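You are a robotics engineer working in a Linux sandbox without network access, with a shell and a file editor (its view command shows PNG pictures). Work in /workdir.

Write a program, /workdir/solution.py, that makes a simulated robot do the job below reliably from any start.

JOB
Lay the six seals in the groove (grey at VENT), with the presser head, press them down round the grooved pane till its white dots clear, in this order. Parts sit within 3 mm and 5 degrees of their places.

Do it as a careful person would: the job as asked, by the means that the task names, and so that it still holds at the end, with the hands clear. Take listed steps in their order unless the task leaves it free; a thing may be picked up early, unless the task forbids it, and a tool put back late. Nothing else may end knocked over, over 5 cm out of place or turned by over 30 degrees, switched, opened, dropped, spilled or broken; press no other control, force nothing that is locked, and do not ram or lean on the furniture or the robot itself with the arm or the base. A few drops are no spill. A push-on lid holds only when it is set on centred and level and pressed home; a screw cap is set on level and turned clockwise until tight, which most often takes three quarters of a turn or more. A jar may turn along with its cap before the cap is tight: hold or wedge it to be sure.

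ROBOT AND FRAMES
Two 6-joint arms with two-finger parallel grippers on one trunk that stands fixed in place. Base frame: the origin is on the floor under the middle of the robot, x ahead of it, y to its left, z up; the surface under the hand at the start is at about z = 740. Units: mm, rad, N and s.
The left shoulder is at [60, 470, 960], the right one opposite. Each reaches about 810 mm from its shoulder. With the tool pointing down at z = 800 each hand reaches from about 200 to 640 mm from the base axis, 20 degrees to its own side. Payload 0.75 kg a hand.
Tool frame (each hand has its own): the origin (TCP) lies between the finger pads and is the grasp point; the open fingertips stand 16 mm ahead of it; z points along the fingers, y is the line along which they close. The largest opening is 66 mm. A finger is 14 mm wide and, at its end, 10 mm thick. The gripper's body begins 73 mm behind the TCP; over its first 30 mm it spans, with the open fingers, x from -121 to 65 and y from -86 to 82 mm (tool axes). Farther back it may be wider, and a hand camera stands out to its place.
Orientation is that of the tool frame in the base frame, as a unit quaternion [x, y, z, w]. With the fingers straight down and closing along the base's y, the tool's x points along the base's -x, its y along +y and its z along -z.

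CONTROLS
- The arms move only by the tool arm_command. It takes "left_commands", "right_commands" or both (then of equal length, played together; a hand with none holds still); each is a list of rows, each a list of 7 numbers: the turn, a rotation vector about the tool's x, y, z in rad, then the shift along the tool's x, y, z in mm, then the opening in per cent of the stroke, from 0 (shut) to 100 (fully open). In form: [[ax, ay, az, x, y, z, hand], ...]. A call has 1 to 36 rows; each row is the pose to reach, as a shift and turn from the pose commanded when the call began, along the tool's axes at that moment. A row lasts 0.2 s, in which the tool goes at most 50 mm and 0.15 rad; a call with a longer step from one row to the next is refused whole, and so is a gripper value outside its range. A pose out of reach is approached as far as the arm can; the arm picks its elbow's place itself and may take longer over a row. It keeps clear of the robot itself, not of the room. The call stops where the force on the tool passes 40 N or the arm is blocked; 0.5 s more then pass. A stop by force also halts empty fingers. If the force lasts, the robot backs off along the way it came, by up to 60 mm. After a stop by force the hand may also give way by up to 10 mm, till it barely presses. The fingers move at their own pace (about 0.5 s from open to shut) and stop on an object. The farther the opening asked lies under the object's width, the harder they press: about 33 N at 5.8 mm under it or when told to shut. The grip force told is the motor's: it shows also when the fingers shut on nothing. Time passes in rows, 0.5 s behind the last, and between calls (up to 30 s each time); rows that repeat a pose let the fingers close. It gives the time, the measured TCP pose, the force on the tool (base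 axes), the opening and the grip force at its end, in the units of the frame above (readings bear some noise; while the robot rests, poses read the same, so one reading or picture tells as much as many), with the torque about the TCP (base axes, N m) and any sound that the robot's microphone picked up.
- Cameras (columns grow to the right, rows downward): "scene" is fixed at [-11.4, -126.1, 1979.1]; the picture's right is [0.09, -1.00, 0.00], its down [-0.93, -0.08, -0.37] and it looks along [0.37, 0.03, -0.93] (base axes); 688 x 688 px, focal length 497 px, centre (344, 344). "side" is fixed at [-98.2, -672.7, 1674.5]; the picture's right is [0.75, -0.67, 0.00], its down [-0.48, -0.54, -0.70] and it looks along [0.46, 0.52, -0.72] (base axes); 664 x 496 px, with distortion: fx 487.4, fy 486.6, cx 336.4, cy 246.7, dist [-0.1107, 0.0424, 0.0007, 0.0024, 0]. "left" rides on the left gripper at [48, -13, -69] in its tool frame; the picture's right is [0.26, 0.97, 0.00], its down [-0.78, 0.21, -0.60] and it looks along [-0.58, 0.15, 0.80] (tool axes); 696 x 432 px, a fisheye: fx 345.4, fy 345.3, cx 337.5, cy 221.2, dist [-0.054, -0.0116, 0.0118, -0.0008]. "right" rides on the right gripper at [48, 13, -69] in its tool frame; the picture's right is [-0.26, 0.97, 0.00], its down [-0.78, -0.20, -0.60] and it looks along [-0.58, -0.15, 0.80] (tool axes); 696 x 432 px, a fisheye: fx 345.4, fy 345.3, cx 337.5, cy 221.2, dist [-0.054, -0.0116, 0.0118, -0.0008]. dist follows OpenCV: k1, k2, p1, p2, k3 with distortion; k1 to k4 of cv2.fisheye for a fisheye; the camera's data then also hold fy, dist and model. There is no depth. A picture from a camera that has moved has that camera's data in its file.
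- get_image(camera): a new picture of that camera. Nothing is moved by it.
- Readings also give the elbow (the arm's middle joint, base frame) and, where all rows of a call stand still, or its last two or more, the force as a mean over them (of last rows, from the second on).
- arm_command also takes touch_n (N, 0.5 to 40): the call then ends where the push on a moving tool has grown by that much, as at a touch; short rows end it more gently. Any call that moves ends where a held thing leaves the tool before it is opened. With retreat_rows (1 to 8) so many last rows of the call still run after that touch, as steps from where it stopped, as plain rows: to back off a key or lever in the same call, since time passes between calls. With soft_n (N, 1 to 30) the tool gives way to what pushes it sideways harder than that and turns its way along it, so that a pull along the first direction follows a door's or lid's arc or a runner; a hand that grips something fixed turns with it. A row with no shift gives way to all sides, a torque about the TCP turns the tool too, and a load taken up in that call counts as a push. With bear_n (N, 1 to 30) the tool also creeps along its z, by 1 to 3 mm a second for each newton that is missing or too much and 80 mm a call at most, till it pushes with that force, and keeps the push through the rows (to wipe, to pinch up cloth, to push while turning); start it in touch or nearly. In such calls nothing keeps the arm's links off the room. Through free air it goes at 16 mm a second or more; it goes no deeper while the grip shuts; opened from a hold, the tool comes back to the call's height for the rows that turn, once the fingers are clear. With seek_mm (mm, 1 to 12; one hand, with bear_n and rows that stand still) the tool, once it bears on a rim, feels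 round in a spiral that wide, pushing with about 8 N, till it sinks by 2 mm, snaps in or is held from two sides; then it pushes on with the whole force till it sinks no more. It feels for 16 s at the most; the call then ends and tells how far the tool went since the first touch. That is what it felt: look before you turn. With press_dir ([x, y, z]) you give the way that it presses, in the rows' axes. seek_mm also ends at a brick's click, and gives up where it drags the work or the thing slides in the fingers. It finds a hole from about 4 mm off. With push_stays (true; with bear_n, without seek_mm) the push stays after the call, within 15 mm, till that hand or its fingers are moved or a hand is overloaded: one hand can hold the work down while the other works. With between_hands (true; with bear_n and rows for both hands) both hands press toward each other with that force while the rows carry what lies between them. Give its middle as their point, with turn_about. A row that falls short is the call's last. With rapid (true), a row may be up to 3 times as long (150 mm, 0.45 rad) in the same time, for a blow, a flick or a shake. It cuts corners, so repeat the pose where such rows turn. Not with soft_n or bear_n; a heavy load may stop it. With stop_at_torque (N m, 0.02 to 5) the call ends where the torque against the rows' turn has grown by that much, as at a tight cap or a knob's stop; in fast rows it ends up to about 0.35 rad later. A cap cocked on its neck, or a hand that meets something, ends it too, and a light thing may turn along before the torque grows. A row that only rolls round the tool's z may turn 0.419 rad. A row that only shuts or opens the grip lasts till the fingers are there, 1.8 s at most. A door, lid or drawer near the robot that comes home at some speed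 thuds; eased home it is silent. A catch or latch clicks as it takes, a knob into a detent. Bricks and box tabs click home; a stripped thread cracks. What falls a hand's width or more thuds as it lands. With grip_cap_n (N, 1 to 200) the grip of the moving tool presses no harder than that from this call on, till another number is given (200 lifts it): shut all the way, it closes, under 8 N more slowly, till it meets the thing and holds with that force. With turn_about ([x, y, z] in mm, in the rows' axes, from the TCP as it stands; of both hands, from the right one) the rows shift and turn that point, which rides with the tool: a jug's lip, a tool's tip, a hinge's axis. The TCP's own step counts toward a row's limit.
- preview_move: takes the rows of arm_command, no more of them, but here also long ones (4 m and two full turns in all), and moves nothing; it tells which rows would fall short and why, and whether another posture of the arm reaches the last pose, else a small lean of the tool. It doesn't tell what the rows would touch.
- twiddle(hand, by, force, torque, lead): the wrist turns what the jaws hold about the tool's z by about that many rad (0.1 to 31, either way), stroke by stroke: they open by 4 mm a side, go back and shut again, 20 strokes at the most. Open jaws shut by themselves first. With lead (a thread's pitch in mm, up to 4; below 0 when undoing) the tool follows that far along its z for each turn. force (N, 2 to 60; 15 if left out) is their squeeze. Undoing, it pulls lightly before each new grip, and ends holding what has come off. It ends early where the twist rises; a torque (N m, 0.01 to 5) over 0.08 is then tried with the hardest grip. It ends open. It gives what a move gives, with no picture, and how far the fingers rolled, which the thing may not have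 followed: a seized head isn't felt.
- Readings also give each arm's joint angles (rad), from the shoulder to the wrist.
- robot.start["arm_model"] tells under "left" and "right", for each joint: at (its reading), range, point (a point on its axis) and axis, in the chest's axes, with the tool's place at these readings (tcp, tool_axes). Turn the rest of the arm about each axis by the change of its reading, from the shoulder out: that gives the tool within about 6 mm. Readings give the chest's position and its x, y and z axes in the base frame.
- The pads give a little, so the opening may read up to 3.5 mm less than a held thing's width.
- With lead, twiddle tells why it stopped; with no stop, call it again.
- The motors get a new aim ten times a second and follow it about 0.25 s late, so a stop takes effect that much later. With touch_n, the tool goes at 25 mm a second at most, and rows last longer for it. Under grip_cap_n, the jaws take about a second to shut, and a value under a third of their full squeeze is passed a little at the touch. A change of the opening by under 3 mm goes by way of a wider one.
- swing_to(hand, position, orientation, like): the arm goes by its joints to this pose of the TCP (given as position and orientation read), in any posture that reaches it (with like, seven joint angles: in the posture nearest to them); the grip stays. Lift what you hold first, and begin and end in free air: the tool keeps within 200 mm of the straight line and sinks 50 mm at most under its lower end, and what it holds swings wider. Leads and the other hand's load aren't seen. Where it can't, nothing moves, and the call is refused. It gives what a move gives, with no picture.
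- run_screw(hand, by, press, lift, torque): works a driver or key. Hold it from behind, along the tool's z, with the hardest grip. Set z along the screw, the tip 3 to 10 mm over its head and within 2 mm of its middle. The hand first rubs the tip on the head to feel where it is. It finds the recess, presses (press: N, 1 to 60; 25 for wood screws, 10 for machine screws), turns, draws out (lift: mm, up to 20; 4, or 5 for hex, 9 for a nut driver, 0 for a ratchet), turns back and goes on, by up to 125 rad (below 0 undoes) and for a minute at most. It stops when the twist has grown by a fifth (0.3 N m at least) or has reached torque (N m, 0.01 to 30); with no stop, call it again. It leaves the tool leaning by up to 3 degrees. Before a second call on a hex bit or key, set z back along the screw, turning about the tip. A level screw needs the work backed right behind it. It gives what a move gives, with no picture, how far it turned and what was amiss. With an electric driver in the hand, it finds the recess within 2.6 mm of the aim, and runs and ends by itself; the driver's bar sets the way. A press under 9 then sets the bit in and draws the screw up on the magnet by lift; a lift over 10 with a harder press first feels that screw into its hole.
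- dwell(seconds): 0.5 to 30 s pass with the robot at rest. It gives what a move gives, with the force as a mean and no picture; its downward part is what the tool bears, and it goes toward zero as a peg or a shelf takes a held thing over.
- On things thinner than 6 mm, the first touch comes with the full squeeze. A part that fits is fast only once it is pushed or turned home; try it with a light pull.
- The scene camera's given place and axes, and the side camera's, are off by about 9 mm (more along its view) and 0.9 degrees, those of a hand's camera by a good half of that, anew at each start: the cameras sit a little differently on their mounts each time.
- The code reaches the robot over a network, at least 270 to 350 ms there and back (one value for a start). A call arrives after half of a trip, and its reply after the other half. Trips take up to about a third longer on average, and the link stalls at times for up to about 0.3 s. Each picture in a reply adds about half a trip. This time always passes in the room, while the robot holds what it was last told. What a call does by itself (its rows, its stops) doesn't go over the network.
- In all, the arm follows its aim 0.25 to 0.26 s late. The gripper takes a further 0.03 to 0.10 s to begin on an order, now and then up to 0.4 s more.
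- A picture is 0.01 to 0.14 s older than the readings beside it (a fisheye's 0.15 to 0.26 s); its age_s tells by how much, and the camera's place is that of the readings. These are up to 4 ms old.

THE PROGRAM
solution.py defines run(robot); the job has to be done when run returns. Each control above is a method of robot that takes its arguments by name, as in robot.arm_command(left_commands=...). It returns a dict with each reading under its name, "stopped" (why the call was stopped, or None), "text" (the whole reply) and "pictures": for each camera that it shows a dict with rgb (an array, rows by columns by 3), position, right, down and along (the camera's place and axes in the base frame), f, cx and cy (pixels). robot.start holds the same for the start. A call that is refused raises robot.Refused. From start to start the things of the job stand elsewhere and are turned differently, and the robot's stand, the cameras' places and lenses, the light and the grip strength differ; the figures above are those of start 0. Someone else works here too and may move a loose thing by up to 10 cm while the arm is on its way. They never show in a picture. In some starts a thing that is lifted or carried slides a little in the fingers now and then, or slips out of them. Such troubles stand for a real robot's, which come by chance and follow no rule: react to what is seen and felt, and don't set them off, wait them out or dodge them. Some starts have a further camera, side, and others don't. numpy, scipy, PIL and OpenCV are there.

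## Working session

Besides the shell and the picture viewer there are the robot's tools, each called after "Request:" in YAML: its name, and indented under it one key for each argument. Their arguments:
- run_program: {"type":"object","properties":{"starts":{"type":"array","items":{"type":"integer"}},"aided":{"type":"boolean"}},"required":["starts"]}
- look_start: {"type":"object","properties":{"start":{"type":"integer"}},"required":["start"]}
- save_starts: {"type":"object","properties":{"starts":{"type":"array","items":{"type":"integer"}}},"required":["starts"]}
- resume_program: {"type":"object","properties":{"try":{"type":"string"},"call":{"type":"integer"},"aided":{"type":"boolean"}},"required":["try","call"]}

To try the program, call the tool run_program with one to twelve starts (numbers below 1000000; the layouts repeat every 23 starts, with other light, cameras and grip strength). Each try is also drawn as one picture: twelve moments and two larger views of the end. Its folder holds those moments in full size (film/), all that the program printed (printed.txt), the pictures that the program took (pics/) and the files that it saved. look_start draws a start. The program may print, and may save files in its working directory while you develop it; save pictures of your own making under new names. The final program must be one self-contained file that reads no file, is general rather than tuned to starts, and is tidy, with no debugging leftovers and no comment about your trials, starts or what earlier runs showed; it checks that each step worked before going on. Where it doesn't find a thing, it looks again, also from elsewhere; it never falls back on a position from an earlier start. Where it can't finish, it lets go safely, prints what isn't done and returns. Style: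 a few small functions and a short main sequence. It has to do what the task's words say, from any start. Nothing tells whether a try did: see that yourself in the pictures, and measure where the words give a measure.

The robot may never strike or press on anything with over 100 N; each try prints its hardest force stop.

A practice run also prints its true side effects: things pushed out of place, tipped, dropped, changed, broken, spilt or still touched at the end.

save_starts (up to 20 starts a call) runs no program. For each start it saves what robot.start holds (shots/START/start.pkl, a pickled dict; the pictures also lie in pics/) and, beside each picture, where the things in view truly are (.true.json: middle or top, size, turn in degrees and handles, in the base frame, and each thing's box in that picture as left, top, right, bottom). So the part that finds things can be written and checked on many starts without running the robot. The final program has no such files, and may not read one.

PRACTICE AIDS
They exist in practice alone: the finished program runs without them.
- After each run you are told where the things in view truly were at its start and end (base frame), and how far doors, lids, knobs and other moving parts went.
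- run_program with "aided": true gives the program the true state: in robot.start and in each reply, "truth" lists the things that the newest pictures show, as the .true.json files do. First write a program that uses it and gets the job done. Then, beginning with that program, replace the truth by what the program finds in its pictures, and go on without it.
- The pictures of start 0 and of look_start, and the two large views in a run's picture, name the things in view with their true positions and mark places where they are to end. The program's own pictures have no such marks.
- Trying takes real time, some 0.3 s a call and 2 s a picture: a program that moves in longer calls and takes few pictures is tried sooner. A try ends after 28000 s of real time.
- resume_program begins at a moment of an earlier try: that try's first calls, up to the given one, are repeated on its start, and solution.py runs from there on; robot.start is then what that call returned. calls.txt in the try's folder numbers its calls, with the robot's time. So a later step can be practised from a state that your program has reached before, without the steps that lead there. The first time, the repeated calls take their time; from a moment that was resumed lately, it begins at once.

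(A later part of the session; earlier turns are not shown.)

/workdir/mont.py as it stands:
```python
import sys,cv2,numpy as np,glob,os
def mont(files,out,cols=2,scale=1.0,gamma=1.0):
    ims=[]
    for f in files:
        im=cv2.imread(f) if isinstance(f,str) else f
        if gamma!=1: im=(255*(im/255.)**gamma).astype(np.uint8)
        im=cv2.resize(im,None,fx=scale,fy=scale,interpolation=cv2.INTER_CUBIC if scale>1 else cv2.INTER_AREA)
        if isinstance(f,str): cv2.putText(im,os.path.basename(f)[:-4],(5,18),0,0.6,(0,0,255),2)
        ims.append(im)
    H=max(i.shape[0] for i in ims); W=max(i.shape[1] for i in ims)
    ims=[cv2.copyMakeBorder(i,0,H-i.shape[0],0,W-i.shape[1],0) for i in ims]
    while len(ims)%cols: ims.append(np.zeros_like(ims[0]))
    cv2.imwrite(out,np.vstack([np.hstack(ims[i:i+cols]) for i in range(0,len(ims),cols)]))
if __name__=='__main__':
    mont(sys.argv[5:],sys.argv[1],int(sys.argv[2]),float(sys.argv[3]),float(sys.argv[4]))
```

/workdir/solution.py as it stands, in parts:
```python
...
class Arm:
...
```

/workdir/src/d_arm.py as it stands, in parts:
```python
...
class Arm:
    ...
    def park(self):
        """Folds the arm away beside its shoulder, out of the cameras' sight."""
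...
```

View /workdir/v/a.png

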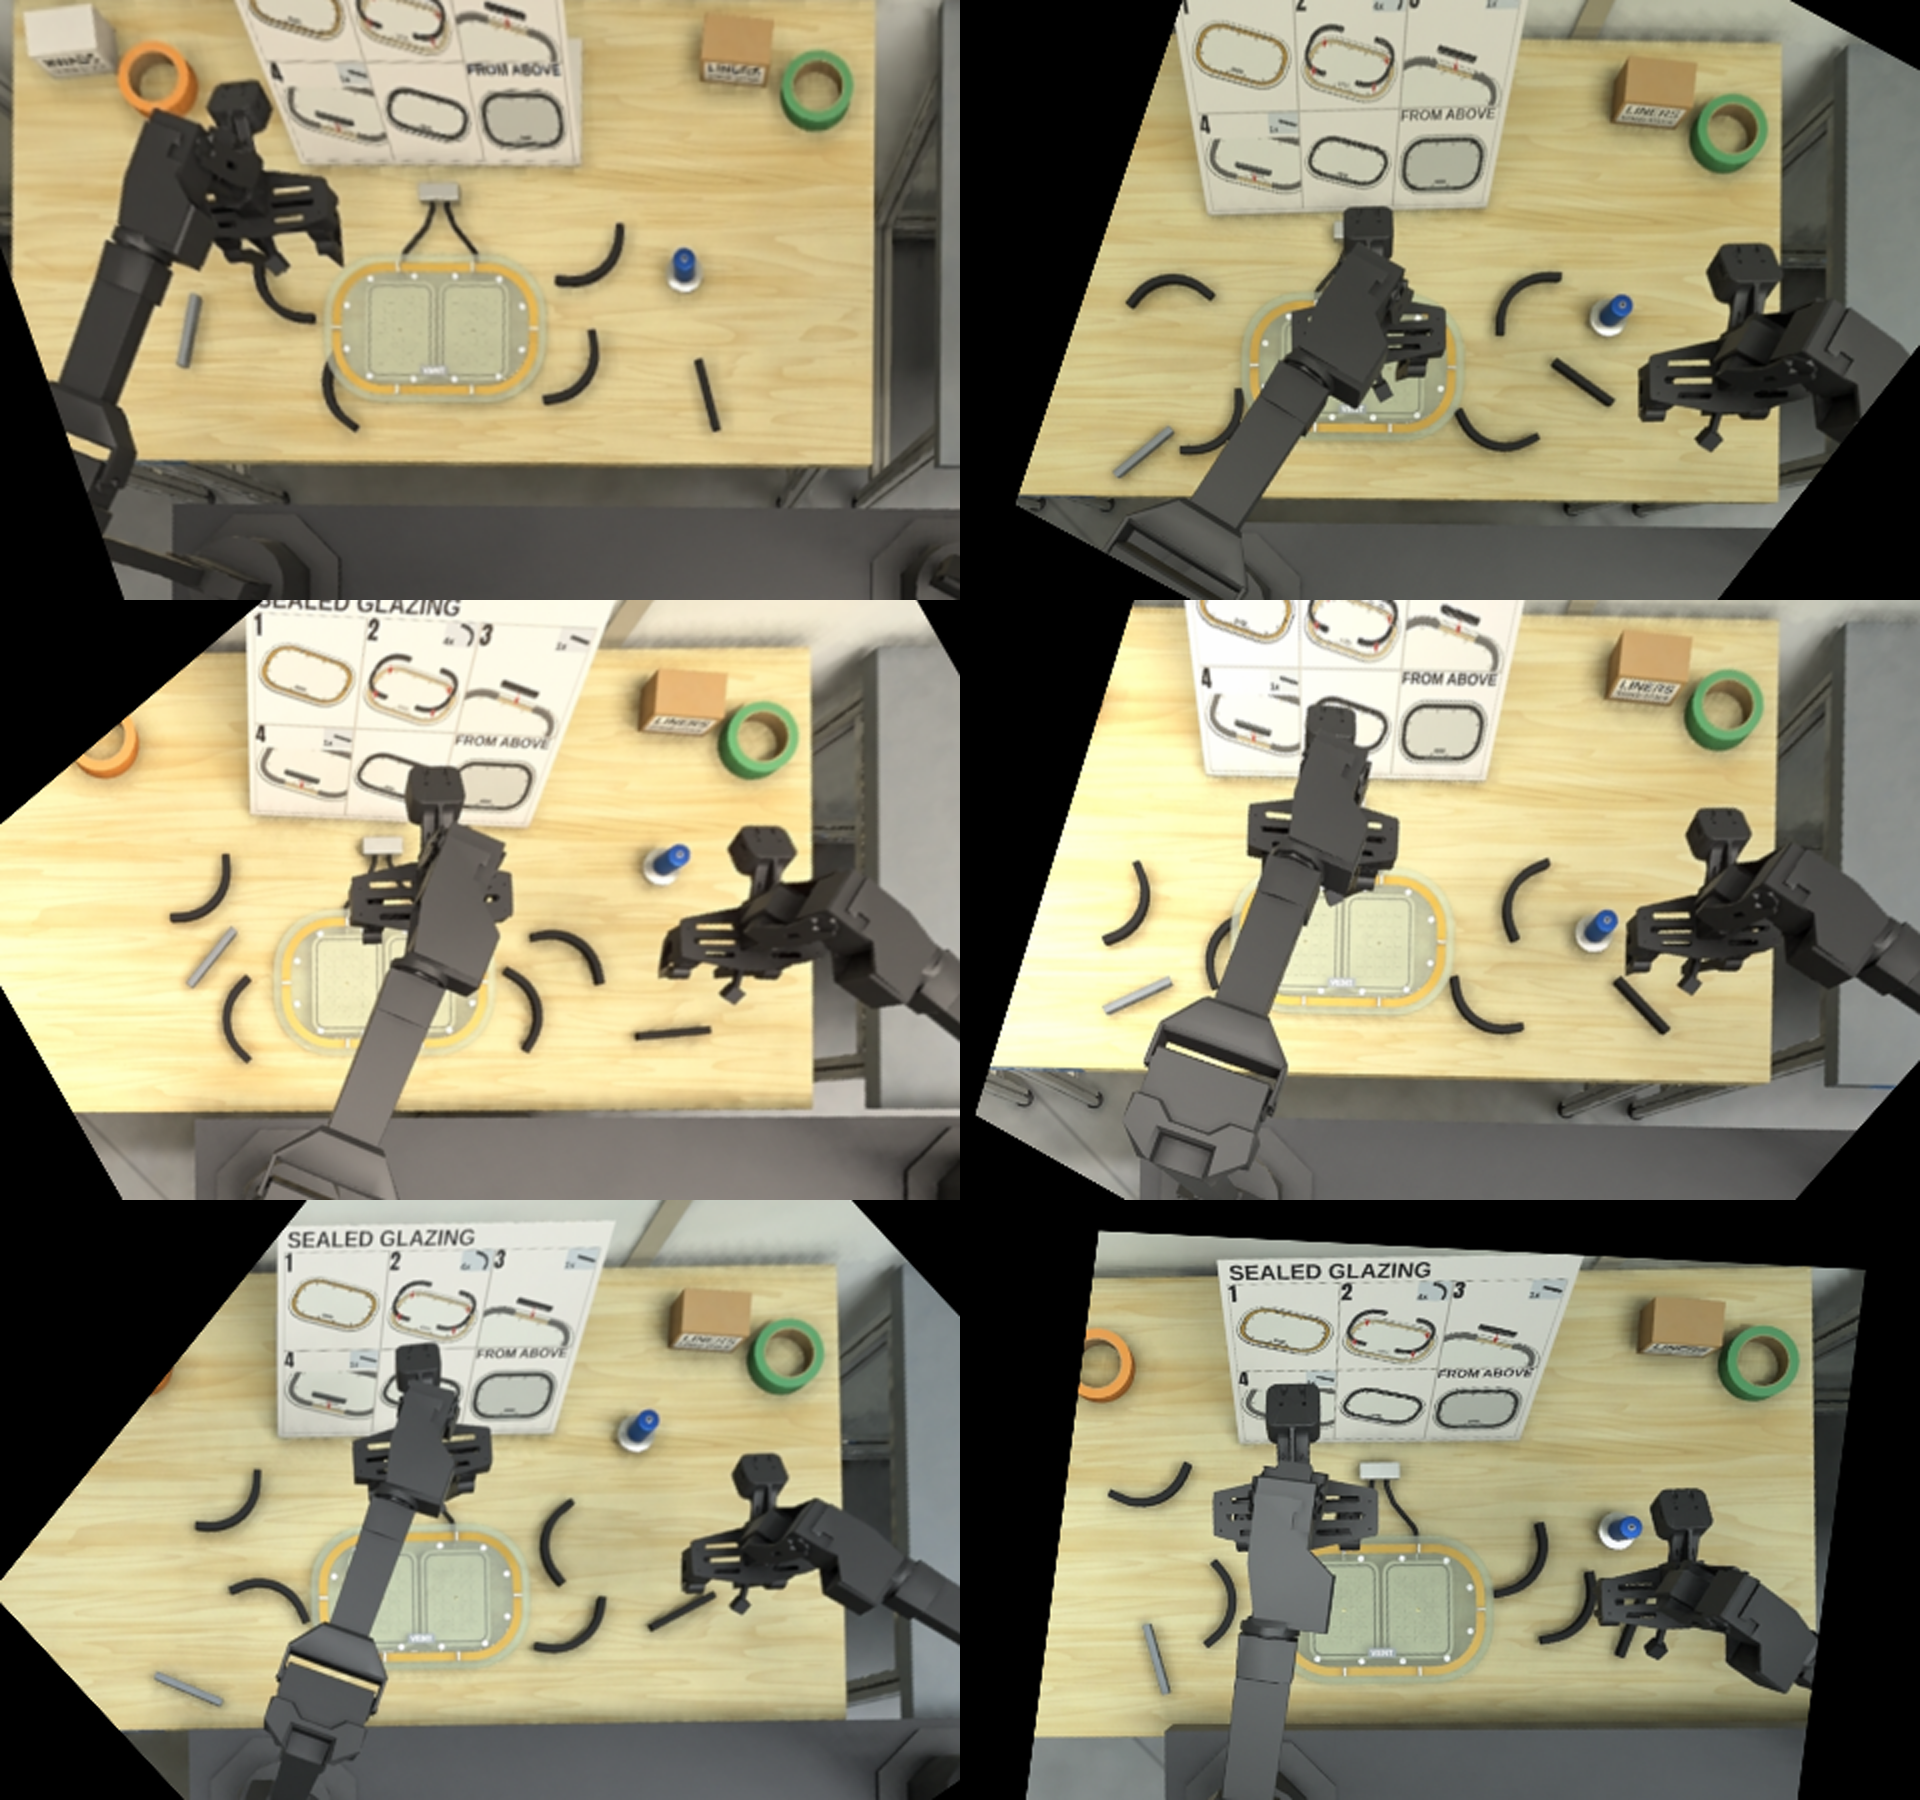

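```bash
cd /workdir; cat > exp/e4.py <<'E'
import pickle
def run(robot):
    arms=[Arm(robot,s) for s in ('left','right')]
    for a in arms:
        a.park(); print(a.side,np.round(a.joints,2))
    r=robot.get_image(camera='scene')
    out={'scene':r}
    if 'side' in robot.start['pictures']: out['side']=robot.get_image(camera='side')
    pickle.dump(out,open('parked.pkl','wb'))
E
cat src/[a-d]_*.py exp/e4.py > solution.py
```

```text
(no output)
```

Request:
run_program:
  starts: [1,2,3,4,5,6,7,8,9,10,11,14]
  aided: true

```text
start 1: the program ran to its end; ended at 26 s after 10 calls; force stops 0; side effects: none; picture: runs/007_start1/film.png
truly, at the start (base frame, mm): corner seal middle [545.0, 45.0, 748.0], turned 163.0 degrees; corner seal middle [520.0, 470.0, 748.0], turned -126.0 degrees; corner seal middle [346.0, 445.0, 748.0], turned -155.0 degrees; corner seal middle [414.0, -38.0, 748.0], turned 159.0 degrees; straight seal middle [349.0, -124.0, 748.0], turned 178.0 degrees; vent seal middle [409.0, 608.0, 748.0], turned -33.0 degrees; presser head middle [616.0, -58.0, 769.0], turned -143.0 degrees; grooved pane middle [449.0, 260.0, 766.0], turned -90.0 degrees
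truly, at the end (base frame, mm): corner seal middle [545.0, 45.0, 748.0], turned 163.0 degrees; corner seal middle [520.0, 470.0, 748.0], turned -126.0 degrees; corner seal middle [346.0, 445.0, 748.0], turned -155.0 degrees; corner seal middle [414.0, -38.0, 748.0], turned 159.0 degrees; straight seal middle [349.0, -124.0, 748.0], turned 178.0 degrees; vent seal middle [409.0, 608.0, 748.0], turned -33.0 degrees; presser head middle [616.0, -58.0, 769.0], turned -143.0 degrees; grooved pane middle [449.0, 260.0, 766.0], turned -90.0 degrees
left [-2.01 -0.18  2.04  0.    1.31 -0.  ]
right [-2.01 -0.17  2.04 -0.01  1.31  0.  ]

start 2: the program ran to its end; ended at 25 s after 9 calls; force stops 0; side effects: none; picture: runs/007_start2/film.png
truly, at the start (base frame, mm): corner seal middle [496.0, 29.0, 748.0], turned -114.0 degrees; corner seal middle [534.0, 474.0, 748.0], turned 145.0 degrees; corner seal middle [335.0, 448.0, 748.0], turned 92.0 degrees; corner seal middle [327.0, 121.0, 748.0], turned 98.0 degrees; straight seal middle [420.0, -39.0, 748.0], turned 125.0 degrees; vent seal middle [431.0, 641.0, 748.0], turned 131.0 degrees; presser head middle [593.0, -90.0, 769.0], turned -41.0 degrees; grooved pane middle [449.0, 260.0, 766.0], turned -90.0 degrees
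truly, at the end (base frame, mm): corner seal middle [496.0, 29.0, 748.0], turned -114.0 degrees; corner seal middle [534.0, 474.0, 748.0], turned 145.0 degrees; corner seal middle [335.0, 448.0, 748.0], turned 92.0 degrees; corner seal middle [327.0, 121.0, 748.0], turned 98.0 degrees; straight seal middle [420.0, -39.0, 748.0], turned 125.0 degrees; vent seal middle [431.0, 641.0, 748.0], turned 131.0 degrees; presser head middle [593.0, -90.0, 769.0], turned -41.0 degrees; grooved pane middle [449.0, 260.0, 766.0], turned -90.0 degrees
left [-2.01 -0.18  2.04  0.    1.31 -0.  ]
right [-2.01 -0.17  2.03  0.01  1.31 -0.01]

start 3: the program ran to its end; ended at 26 s after 10 calls; force stops 0; side effects: none; picture: runs/007_start3/film.png
truly, at the start (base frame, mm): corner seal middle [573.0, 12.0, 748.0], turned 154.0 degrees; corner seal middle [537.0, 403.0, 748.0], turned -30.0 degrees; corner seal middle [328.0, 356.0, 748.0], turned 20.0 degrees; corner seal middle [383.0, -59.0, 748.0], turned -158.0 degrees; straight seal middle [376.0, -176.0, 748.0], turned 9.0 degrees; vent seal middle [387.0, 489.0, 748.0], turned 119.0 degrees; presser head middle [663.0, -163.0, 769.0], turned 118.0 degrees; grooved pane middle [449.0, 189.0, 766.0], turned -90.0 degrees
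truly, at the end (base frame, mm): corner seal middle [573.0, 12.0, 748.0], turned 154.0 degrees; corner seal middle [537.0, 403.0, 748.0], turned -30.0 degrees; corner seal middle [328.0, 356.0, 748.0], turned 20.0 degrees; corner seal middle [383.0, -59.0, 748.0], turned -158.0 degrees; straight seal middle [376.0, -176.0, 748.0], turned 9.0 degrees; vent seal middle [387.0, 489.0, 748.0], turned 119.0 degrees; presser head middle [663.0, -163.0, 769.0], turned 118.0 degrees; grooved pane middle [449.0, 189.0, 766.0], turned -90.0 degrees
left [-2.01 -0.18  2.04  0.    1.31 -0.01]
right [-2.01 -0.18  2.04  0.01  1.31 -0.01]

start 4: the program ran to its end; ended at 26 s after 10 calls; force stops 0; side effects: none; picture: runs/007_start4/film.png
truly, at the start (base frame, mm): corner seal middle [526.0, 41.0, 748.0], turned -46.0 degrees; corner seal middle [531.0, 570.0, 748.0], turned -83.0 degrees; corner seal middle [325.0, 495.0, 748.0], turned 137.0 degrees; corner seal middle [320.0, 82.0, 748.0], turned 72.0 degrees; straight seal middle [399.0, -51.0, 748.0], turned -125.0 degrees; vent seal middle [288.0, 606.0, 748.0], turned 130.0 degrees; presser head middle [496.0, -88.0, 769.0], turned 27.0 degrees; grooved pane middle [413.0, 295.0, 766.0], turned -90.0 degrees; seal leaflet middle [750.0, 309.0, 873.0], turned -88.0 degrees
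truly, at the end (base frame, mm): corner seal middle [526.0, 41.0, 748.0], turned -46.0 degrees; corner seal middle [531.0, 570.0, 748.0], turned -83.0 degrees; corner seal middle [325.0, 495.0, 748.0], turned 137.0 degrees; corner seal middle [320.0, 82.0, 748.0], turned 72.0 degrees; straight seal middle [399.0, -51.0, 748.0], turned -125.0 degrees; vent seal middle [288.0, 606.0, 748.0], turned 130.0 degrees; presser head middle [496.0, -88.0, 769.0], turned 27.0 degrees; grooved pane middle [413.0, 295.0, 766.0], turned -90.0 degrees
left [-2.01 -0.19  2.04 -0.    1.31 -0.  ]
right [-2.01 -0.17  2.04 -0.    1.31 -0.  ]

start 5: the program ran to its end; ended at 27 s after 10 calls; force stops 0; side effects: none; picture: runs/007_start5/film.png
truly, at the start (base frame, mm): corner seal middle [545.0, -71.0, 748.0], turned 162.0 degrees; corner seal middle [561.0, 424.0, 748.0], turned 104.0 degrees; corner seal middle [374.0, 392.0, 748.0], turned 98.0 degrees; corner seal middle [368.0, -69.0, 748.0], turned 103.0 degrees; straight seal middle [392.0, -237.0, 748.0], turned 136.0 degrees; vent seal middle [454.0, 542.0, 748.0], turned -82.0 degrees; presser head middle [635.0, -178.0, 769.0], turned -171.0 degrees; grooved pane middle [449.0, 189.0, 766.0], turned -90.0 degrees; seal leaflet middle [797.0, 189.0, 873.0], turned -90.0 degrees
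truly, at the end (base frame, mm): corner seal middle [545.0, -71.0, 748.0], turned 162.0 degrees; corner seal middle [561.0, 424.0, 748.0], turned 104.0 degrees; corner seal middle [374.0, 392.0, 748.0], turned 98.0 degrees; corner seal middle [368.0, -69.0, 748.0], turned 103.0 degrees; straight seal middle [392.0, -237.0, 748.0], turned 136.0 degrees; vent seal middle [454.0, 542.0, 748.0], turned -82.0 degrees; presser head middle [635.0, -178.0, 769.0], turned -171.0 degrees; grooved pane middle [449.0, 189.0, 766.0], turned -90.0 degrees
left [-2.01 -0.18  2.04  0.    1.31 -0.01]
right [-2.01 -0.18  2.04  0.    1.31 -0.01]

start 6: the program ran to its end; ended at 25 s after 9 calls; force stops 0; side effects: none; picture: runs/007_start6/film.png
truly, at the start (base frame, mm): corner seal middle [532.0, -30.0, 748.0], turned 150.0 degrees; corner seal middle [606.0, 520.0, 748.0], turned 71.0 degrees; corner seal middle [457.0, 425.0, 748.0], turned 174.0 degrees; corner seal middle [372.0, 34.0, 748.0], turned -158.0 degrees; straight seal middle [430.0, -92.0, 748.0], turned -169.0 degrees; vent seal middle [418.0, 599.0, 748.0], turned -38.0 degrees; presser head middle [627.0, -113.0, 769.0], turned 141.0 degrees; grooved pane middle [449.0, 260.0, 766.0], turned -90.0 degrees
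truly, at the end (base frame, mm): corner seal middle [532.0, -30.0, 748.0], turned 150.0 degrees; corner seal middle [606.0, 520.0, 748.0], turned 71.0 degrees; corner seal middle [457.0, 425.0, 748.0], turned 174.0 degrees; corner seal middle [372.0, 34.0, 748.0], turned -158.0 degrees; straight seal middle [430.0, -92.0, 748.0], turned -169.0 degrees; vent seal middle [418.0, 599.0, 748.0], turned -38.0 degrees; presser head middle [627.0, -113.0, 769.0], turned 141.0 degrees; grooved pane middle [449.0, 260.0, 766.0], turned -90.0 degrees
left [-2.01 -0.19  2.04  0.    1.31 -0.01]
right [-2.01 -0.18  2.04  0.    1.31 -0.01]

start 7: the program ran to its end; ended at 28 s after 10 calls; force stops 0; side effects: none; picture: runs/007_start7/film.png
truly, at the start (base frame, mm): corner seal middle [462.0, -63.0, 748.0], turned -174.0 degrees; corner seal middle [599.0, 453.0, 748.0], turned -169.0 degrees; corner seal middle [452.0, 380.0, 748.0], turned 179.0 degrees; corner seal middle [333.0, 28.0, 748.0], turned -115.0 degrees; straight seal middle [389.0, -135.0, 748.0], turned -42.0 degrees; vent seal middle [386.0, 491.0, 748.0], turned -171.0 degrees; presser head middle [641.0, -105.0, 769.0], turned -143.0 degrees; grooved pane middle [449.0, 189.0, 766.0], turned -90.0 degrees; seal leaflet middle [797.0, 189.0, 873.0], turned -90.0 degrees
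truly, at the end (base frame, mm): corner seal middle [462.0, -63.0, 748.0], turned -174.0 degrees; corner seal middle [599.0, 453.0, 748.0], turned -169.0 degrees; corner seal middle [452.0, 380.0, 748.0], turned 179.0 degrees; corner seal middle [333.0, 28.0, 748.0], turned -115.0 degrees; straight seal middle [389.0, -135.0, 748.0], turned -42.0 degrees; vent seal middle [386.0, 491.0, 748.0], turned -171.0 degrees; presser head middle [641.0, -105.0, 769.0], turned -143.0 degrees; grooved pane middle [449.0, 189.0, 766.0], turned -90.0 degrees
left [-2.01 -0.18  2.04  0.    1.31 -0.01]
right [-2.01 -0.17  2.04  0.01  1.31 -0.  ]

start 8: the program ran to its end; ended at 27 s after 10 calls; force stops 0; side effects: none; picture: runs/007_start8/film.png
truly, at the start (base frame, mm): corner seal middle [539.0, -15.0, 748.0], turned -178.0 degrees; corner seal middle [614.0, 610.0, 748.0], turned 122.0 degrees; corner seal middle [366.0, 469.0, 748.0], turned 27.0 degrees; corner seal middle [374.0, 51.0, 748.0], turned 144.0 degrees; straight seal middle [425.0, -99.0, 748.0], turned 5.0 degrees; vent seal middle [374.0, 625.0, 748.0], turned -147.0 degrees; presser head middle [602.0, -143.0, 769.0], turned 165.0 degrees; grooved pane middle [449.0, 260.0, 766.0], turned -90.0 degrees
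truly, at the end (base frame, mm): corner seal middle [539.0, -15.0, 748.0], turned -178.0 degrees; corner seal middle [614.0, 610.0, 748.0], turned 122.0 degrees; corner seal middle [366.0, 469.0, 748.0], turned 27.0 degrees; corner seal middle [374.0, 51.0, 748.0], turned 144.0 degrees; straight seal middle [425.0, -99.0, 748.0], turned 5.0 degrees; vent seal middle [374.0, 625.0, 748.0], turned -147.0 degrees; presser head middle [602.0, -143.0, 769.0], turned 165.0 degrees; grooved pane middle [449.0, 260.0, 766.0], turned -90.0 degrees
left [-2.01 -0.18  2.04  0.    1.31 -0.01]
right [-2.01 -0.17  2.04  0.    1.31 -0.01]

start 9: the program ran to its end; ended at 26 s after 10 calls; force stops 0; side effects: none; picture: runs/007_start9/film.png
truly, at the start (base frame, mm): corner seal middle [550.0, 81.0, 748.0], turned 97.0 degrees; corner seal middle [561.0, 551.0, 748.0], turned 54.0 degrees; corner seal middle [348.0, 457.0, 748.0], turned 168.0 degrees; corner seal middle [344.0, 102.0, 748.0], turned -13.0 degrees; straight seal middle [343.0, -60.0, 748.0], turned 73.0 degrees; vent seal middle [399.0, 609.0, 748.0], turned 145.0 degrees; presser head middle [569.0, -100.0, 769.0], turned -110.0 degrees; grooved pane middle [449.0, 260.0, 766.0], turned -90.0 degrees; seal leaflet middle [797.0, 260.0, 873.0], turned -90.0 degrees
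truly, at the end (base frame, mm): corner seal middle [550.0, 81.0, 748.0], turned 97.0 degrees; corner seal middle [561.0, 551.0, 748.0], turned 54.0 degrees; corner seal middle [348.0, 457.0, 748.0], turned 168.0 degrees; corner seal middle [344.0, 102.0, 748.0], turned -13.0 degrees; straight seal middle [343.0, -60.0, 748.0], turned 73.0 degrees; vent seal middle [399.0, 609.0, 748.0], turned 145.0 degrees; presser head middle [569.0, -100.0, 769.0], turned -110.0 degrees; grooved pane middle [449.0, 260.0, 766.0], turned -90.0 degrees
left [-2.01 -0.18  2.04  0.    1.31 -0.01]
right [-2.01 -0.17  2.04 -0.    1.31 -0.  ]

start 10: the program ran to its end; ended at 26 s after 10 calls; force stops 0; side effects: none; picture: runs/007_start10/film.png
truly, at the start (base frame, mm): corner seal middle [555.0, 6.0, 748.0], turned -70.0 degrees; corner seal middle [607.0, 440.0, 748.0], turned 113.0 degrees; corner seal middle [415.0, 381.0, 748.0], turned -13.0 degrees; corner seal middle [411.0, -40.0, 748.0], turned 168.0 degrees; straight seal middle [364.0, -124.0, 748.0], turned -8.0 degrees; vent seal middle [359.0, 541.0, 748.0], turned 30.0 degrees; presser head middle [655.0, -111.0, 769.0], turned 142.0 degrees; grooved pane middle [449.0, 189.0, 766.0], turned -90.0 degrees
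truly, at the end (base frame, mm): corner seal middle [555.0, 6.0, 748.0], turned -70.0 degrees; corner seal middle [607.0, 440.0, 748.0], turned 113.0 degrees; corner seal middle [415.0, 381.0, 748.0], turned -13.0 degrees; corner seal middle [411.0, -40.0, 748.0], turned 168.0 degrees; straight seal middle [364.0, -124.0, 748.0], turned -8.0 degrees; vent seal middle [359.0, 541.0, 748.0], turned 30.0 degrees; presser head middle [655.0, -111.0, 769.0], turned 142.0 degrees; grooved pane middle [449.0, 189.0, 766.0], turned -90.0 degrees
left [-2.01 -0.18  2.04  0.    1.31 -0.  ]
right [-2.01 -0.17  2.04 -0.    1.31 -0.01]

start 11: the program ran to its end; ended at 27 s after 10 calls; force stops 0; side effects: none; picture: runs/007_start11/film.png
truly, at the start (base frame, mm): corner seal middle [427.0, 47.0, 748.0], turned -124.0 degrees; corner seal middle [516.0, 595.0, 748.0], turned 138.0 degrees; corner seal middle [327.0, 550.0, 748.0], turned 0.0 degrees; corner seal middle [342.0, 115.0, 748.0], turned -166.0 degrees; straight seal middle [303.0, -103.0, 748.0], turned 95.0 degrees; vent seal middle [420.0, 588.0, 748.0], turned 141.0 degrees; presser head middle [552.0, -87.0, 769.0], turned -143.0 degrees; grooved pane middle [378.0, 331.0, 766.0], turned -90.0 degrees; seal leaflet middle [722.0, 314.0, 873.0], turned -93.0 degrees
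truly, at the end (base frame, mm): corner seal middle [427.0, 47.0, 748.0], turned -124.0 degrees; corner seal middle [516.0, 595.0, 748.0], turned 138.0 degrees; corner seal middle [327.0, 550.0, 748.0], turned 0.0 degrees; corner seal middle [342.0, 115.0, 748.0], turned -166.0 degrees; straight seal middle [303.0, -103.0, 748.0], turned 95.0 degrees; vent seal middle [420.0, 588.0, 748.0], turned 141.0 degrees; presser head middle [552.0, -87.0, 769.0], turned -143.0 degrees; grooved pane middle [378.0, 331.0, 766.0], turned -90.0 degrees
left [-2.01 -0.18  2.03  0.01  1.31 -0.01]
right [-2.01 -0.17  2.04  0.    1.31 -0.  ]

start 14: the program ran to its end; ended at 26 s after 10 calls; force stops 0; side effects: none; picture: runs/007_start14/film.png
truly, at the start (base frame, mm): corner seal middle [526.0, 65.0, 748.0], turned -21.0 degrees; corner seal middle [499.0, 647.0, 748.0], turned 158.0 degrees; corner seal middle [444.0, 507.0, 748.0], turned -26.0 degrees; corner seal middle [354.0, 121.0, 748.0], turned 55.0 degrees; straight seal middle [368.0, -118.0, 748.0], turned 45.0 degrees; vent seal middle [367.0, 634.0, 748.0], turned 116.0 degrees; presser head middle [473.0, -44.0, 769.0], turned 119.0 degrees; grooved pane middle [449.0, 331.0, 766.0], turned -90.0 degrees; seal leaflet middle [797.0, 331.0, 873.0], turned -90.0 degrees
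truly, at the end (base frame, mm): corner seal middle [526.0, 65.0, 748.0], turned -21.0 degrees; corner seal middle [499.0, 647.0, 748.0], turned 158.0 degrees; corner seal middle [444.0, 507.0, 748.0], turned -26.0 degrees; corner seal middle [354.0, 121.0, 748.0], turned 55.0 degrees; straight seal middle [368.0, -118.0, 748.0], turned 45.0 degrees; vent seal middle [367.0, 634.0, 748.0], turned 116.0 degrees; presser head middle [473.0, -44.0, 769.0], turned 119.0 degrees; grooved pane middle [449.0, 331.0, 766.0], turned -90.0 degrees
left [-2.01 -0.19  2.03  0.01  1.31 -0.01]
right [-2.01 -0.17  2.04  0.01  1.31 -0.01]
```

```bash
cd /workdir; export OMP_NUM_THREADS=1 OPENBLAS_NUM_THREADS=1; cat > p2.py <<'E'
from lib import *
ims=[]
for k in (1,2,3,4,5,6,7,8,9,10,11,14):
    v=pickle.load(open('runs/007_start%d/parked.pkl'%k,'rb'))
    ims.append(v['scene']['pictures']['scene']['rgb'][:,:,::-1].copy()); print(k,list(v),ims[-1].shape)
mont(ims,'v/a.png',4,0.68)
E
python p2.py
```

```text
1 ['scene', 'side'] (688, 688, 3)
2 ['scene', 'side'] (688, 688, 3)
3 ['scene', 'side'] (688, 688, 3)
4 ['scene', 'side'] (688, 688, 3)
5 ['scene', 'side'] (688, 688, 3)
6 ['scene', 'side'] (688, 688, 3)
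7 ['scene', 'side'] (688, 688, 3)
8 ['scene', 'side'] (688, 688, 3)
9 ['scene', 'side'] (688, 688, 3)
10 ['scene', 'side'] (688, 688, 3)
11 ['scene', 'side'] (688, 688, 3)
14 ['scene', 'side'] (688, 688, 3)
```

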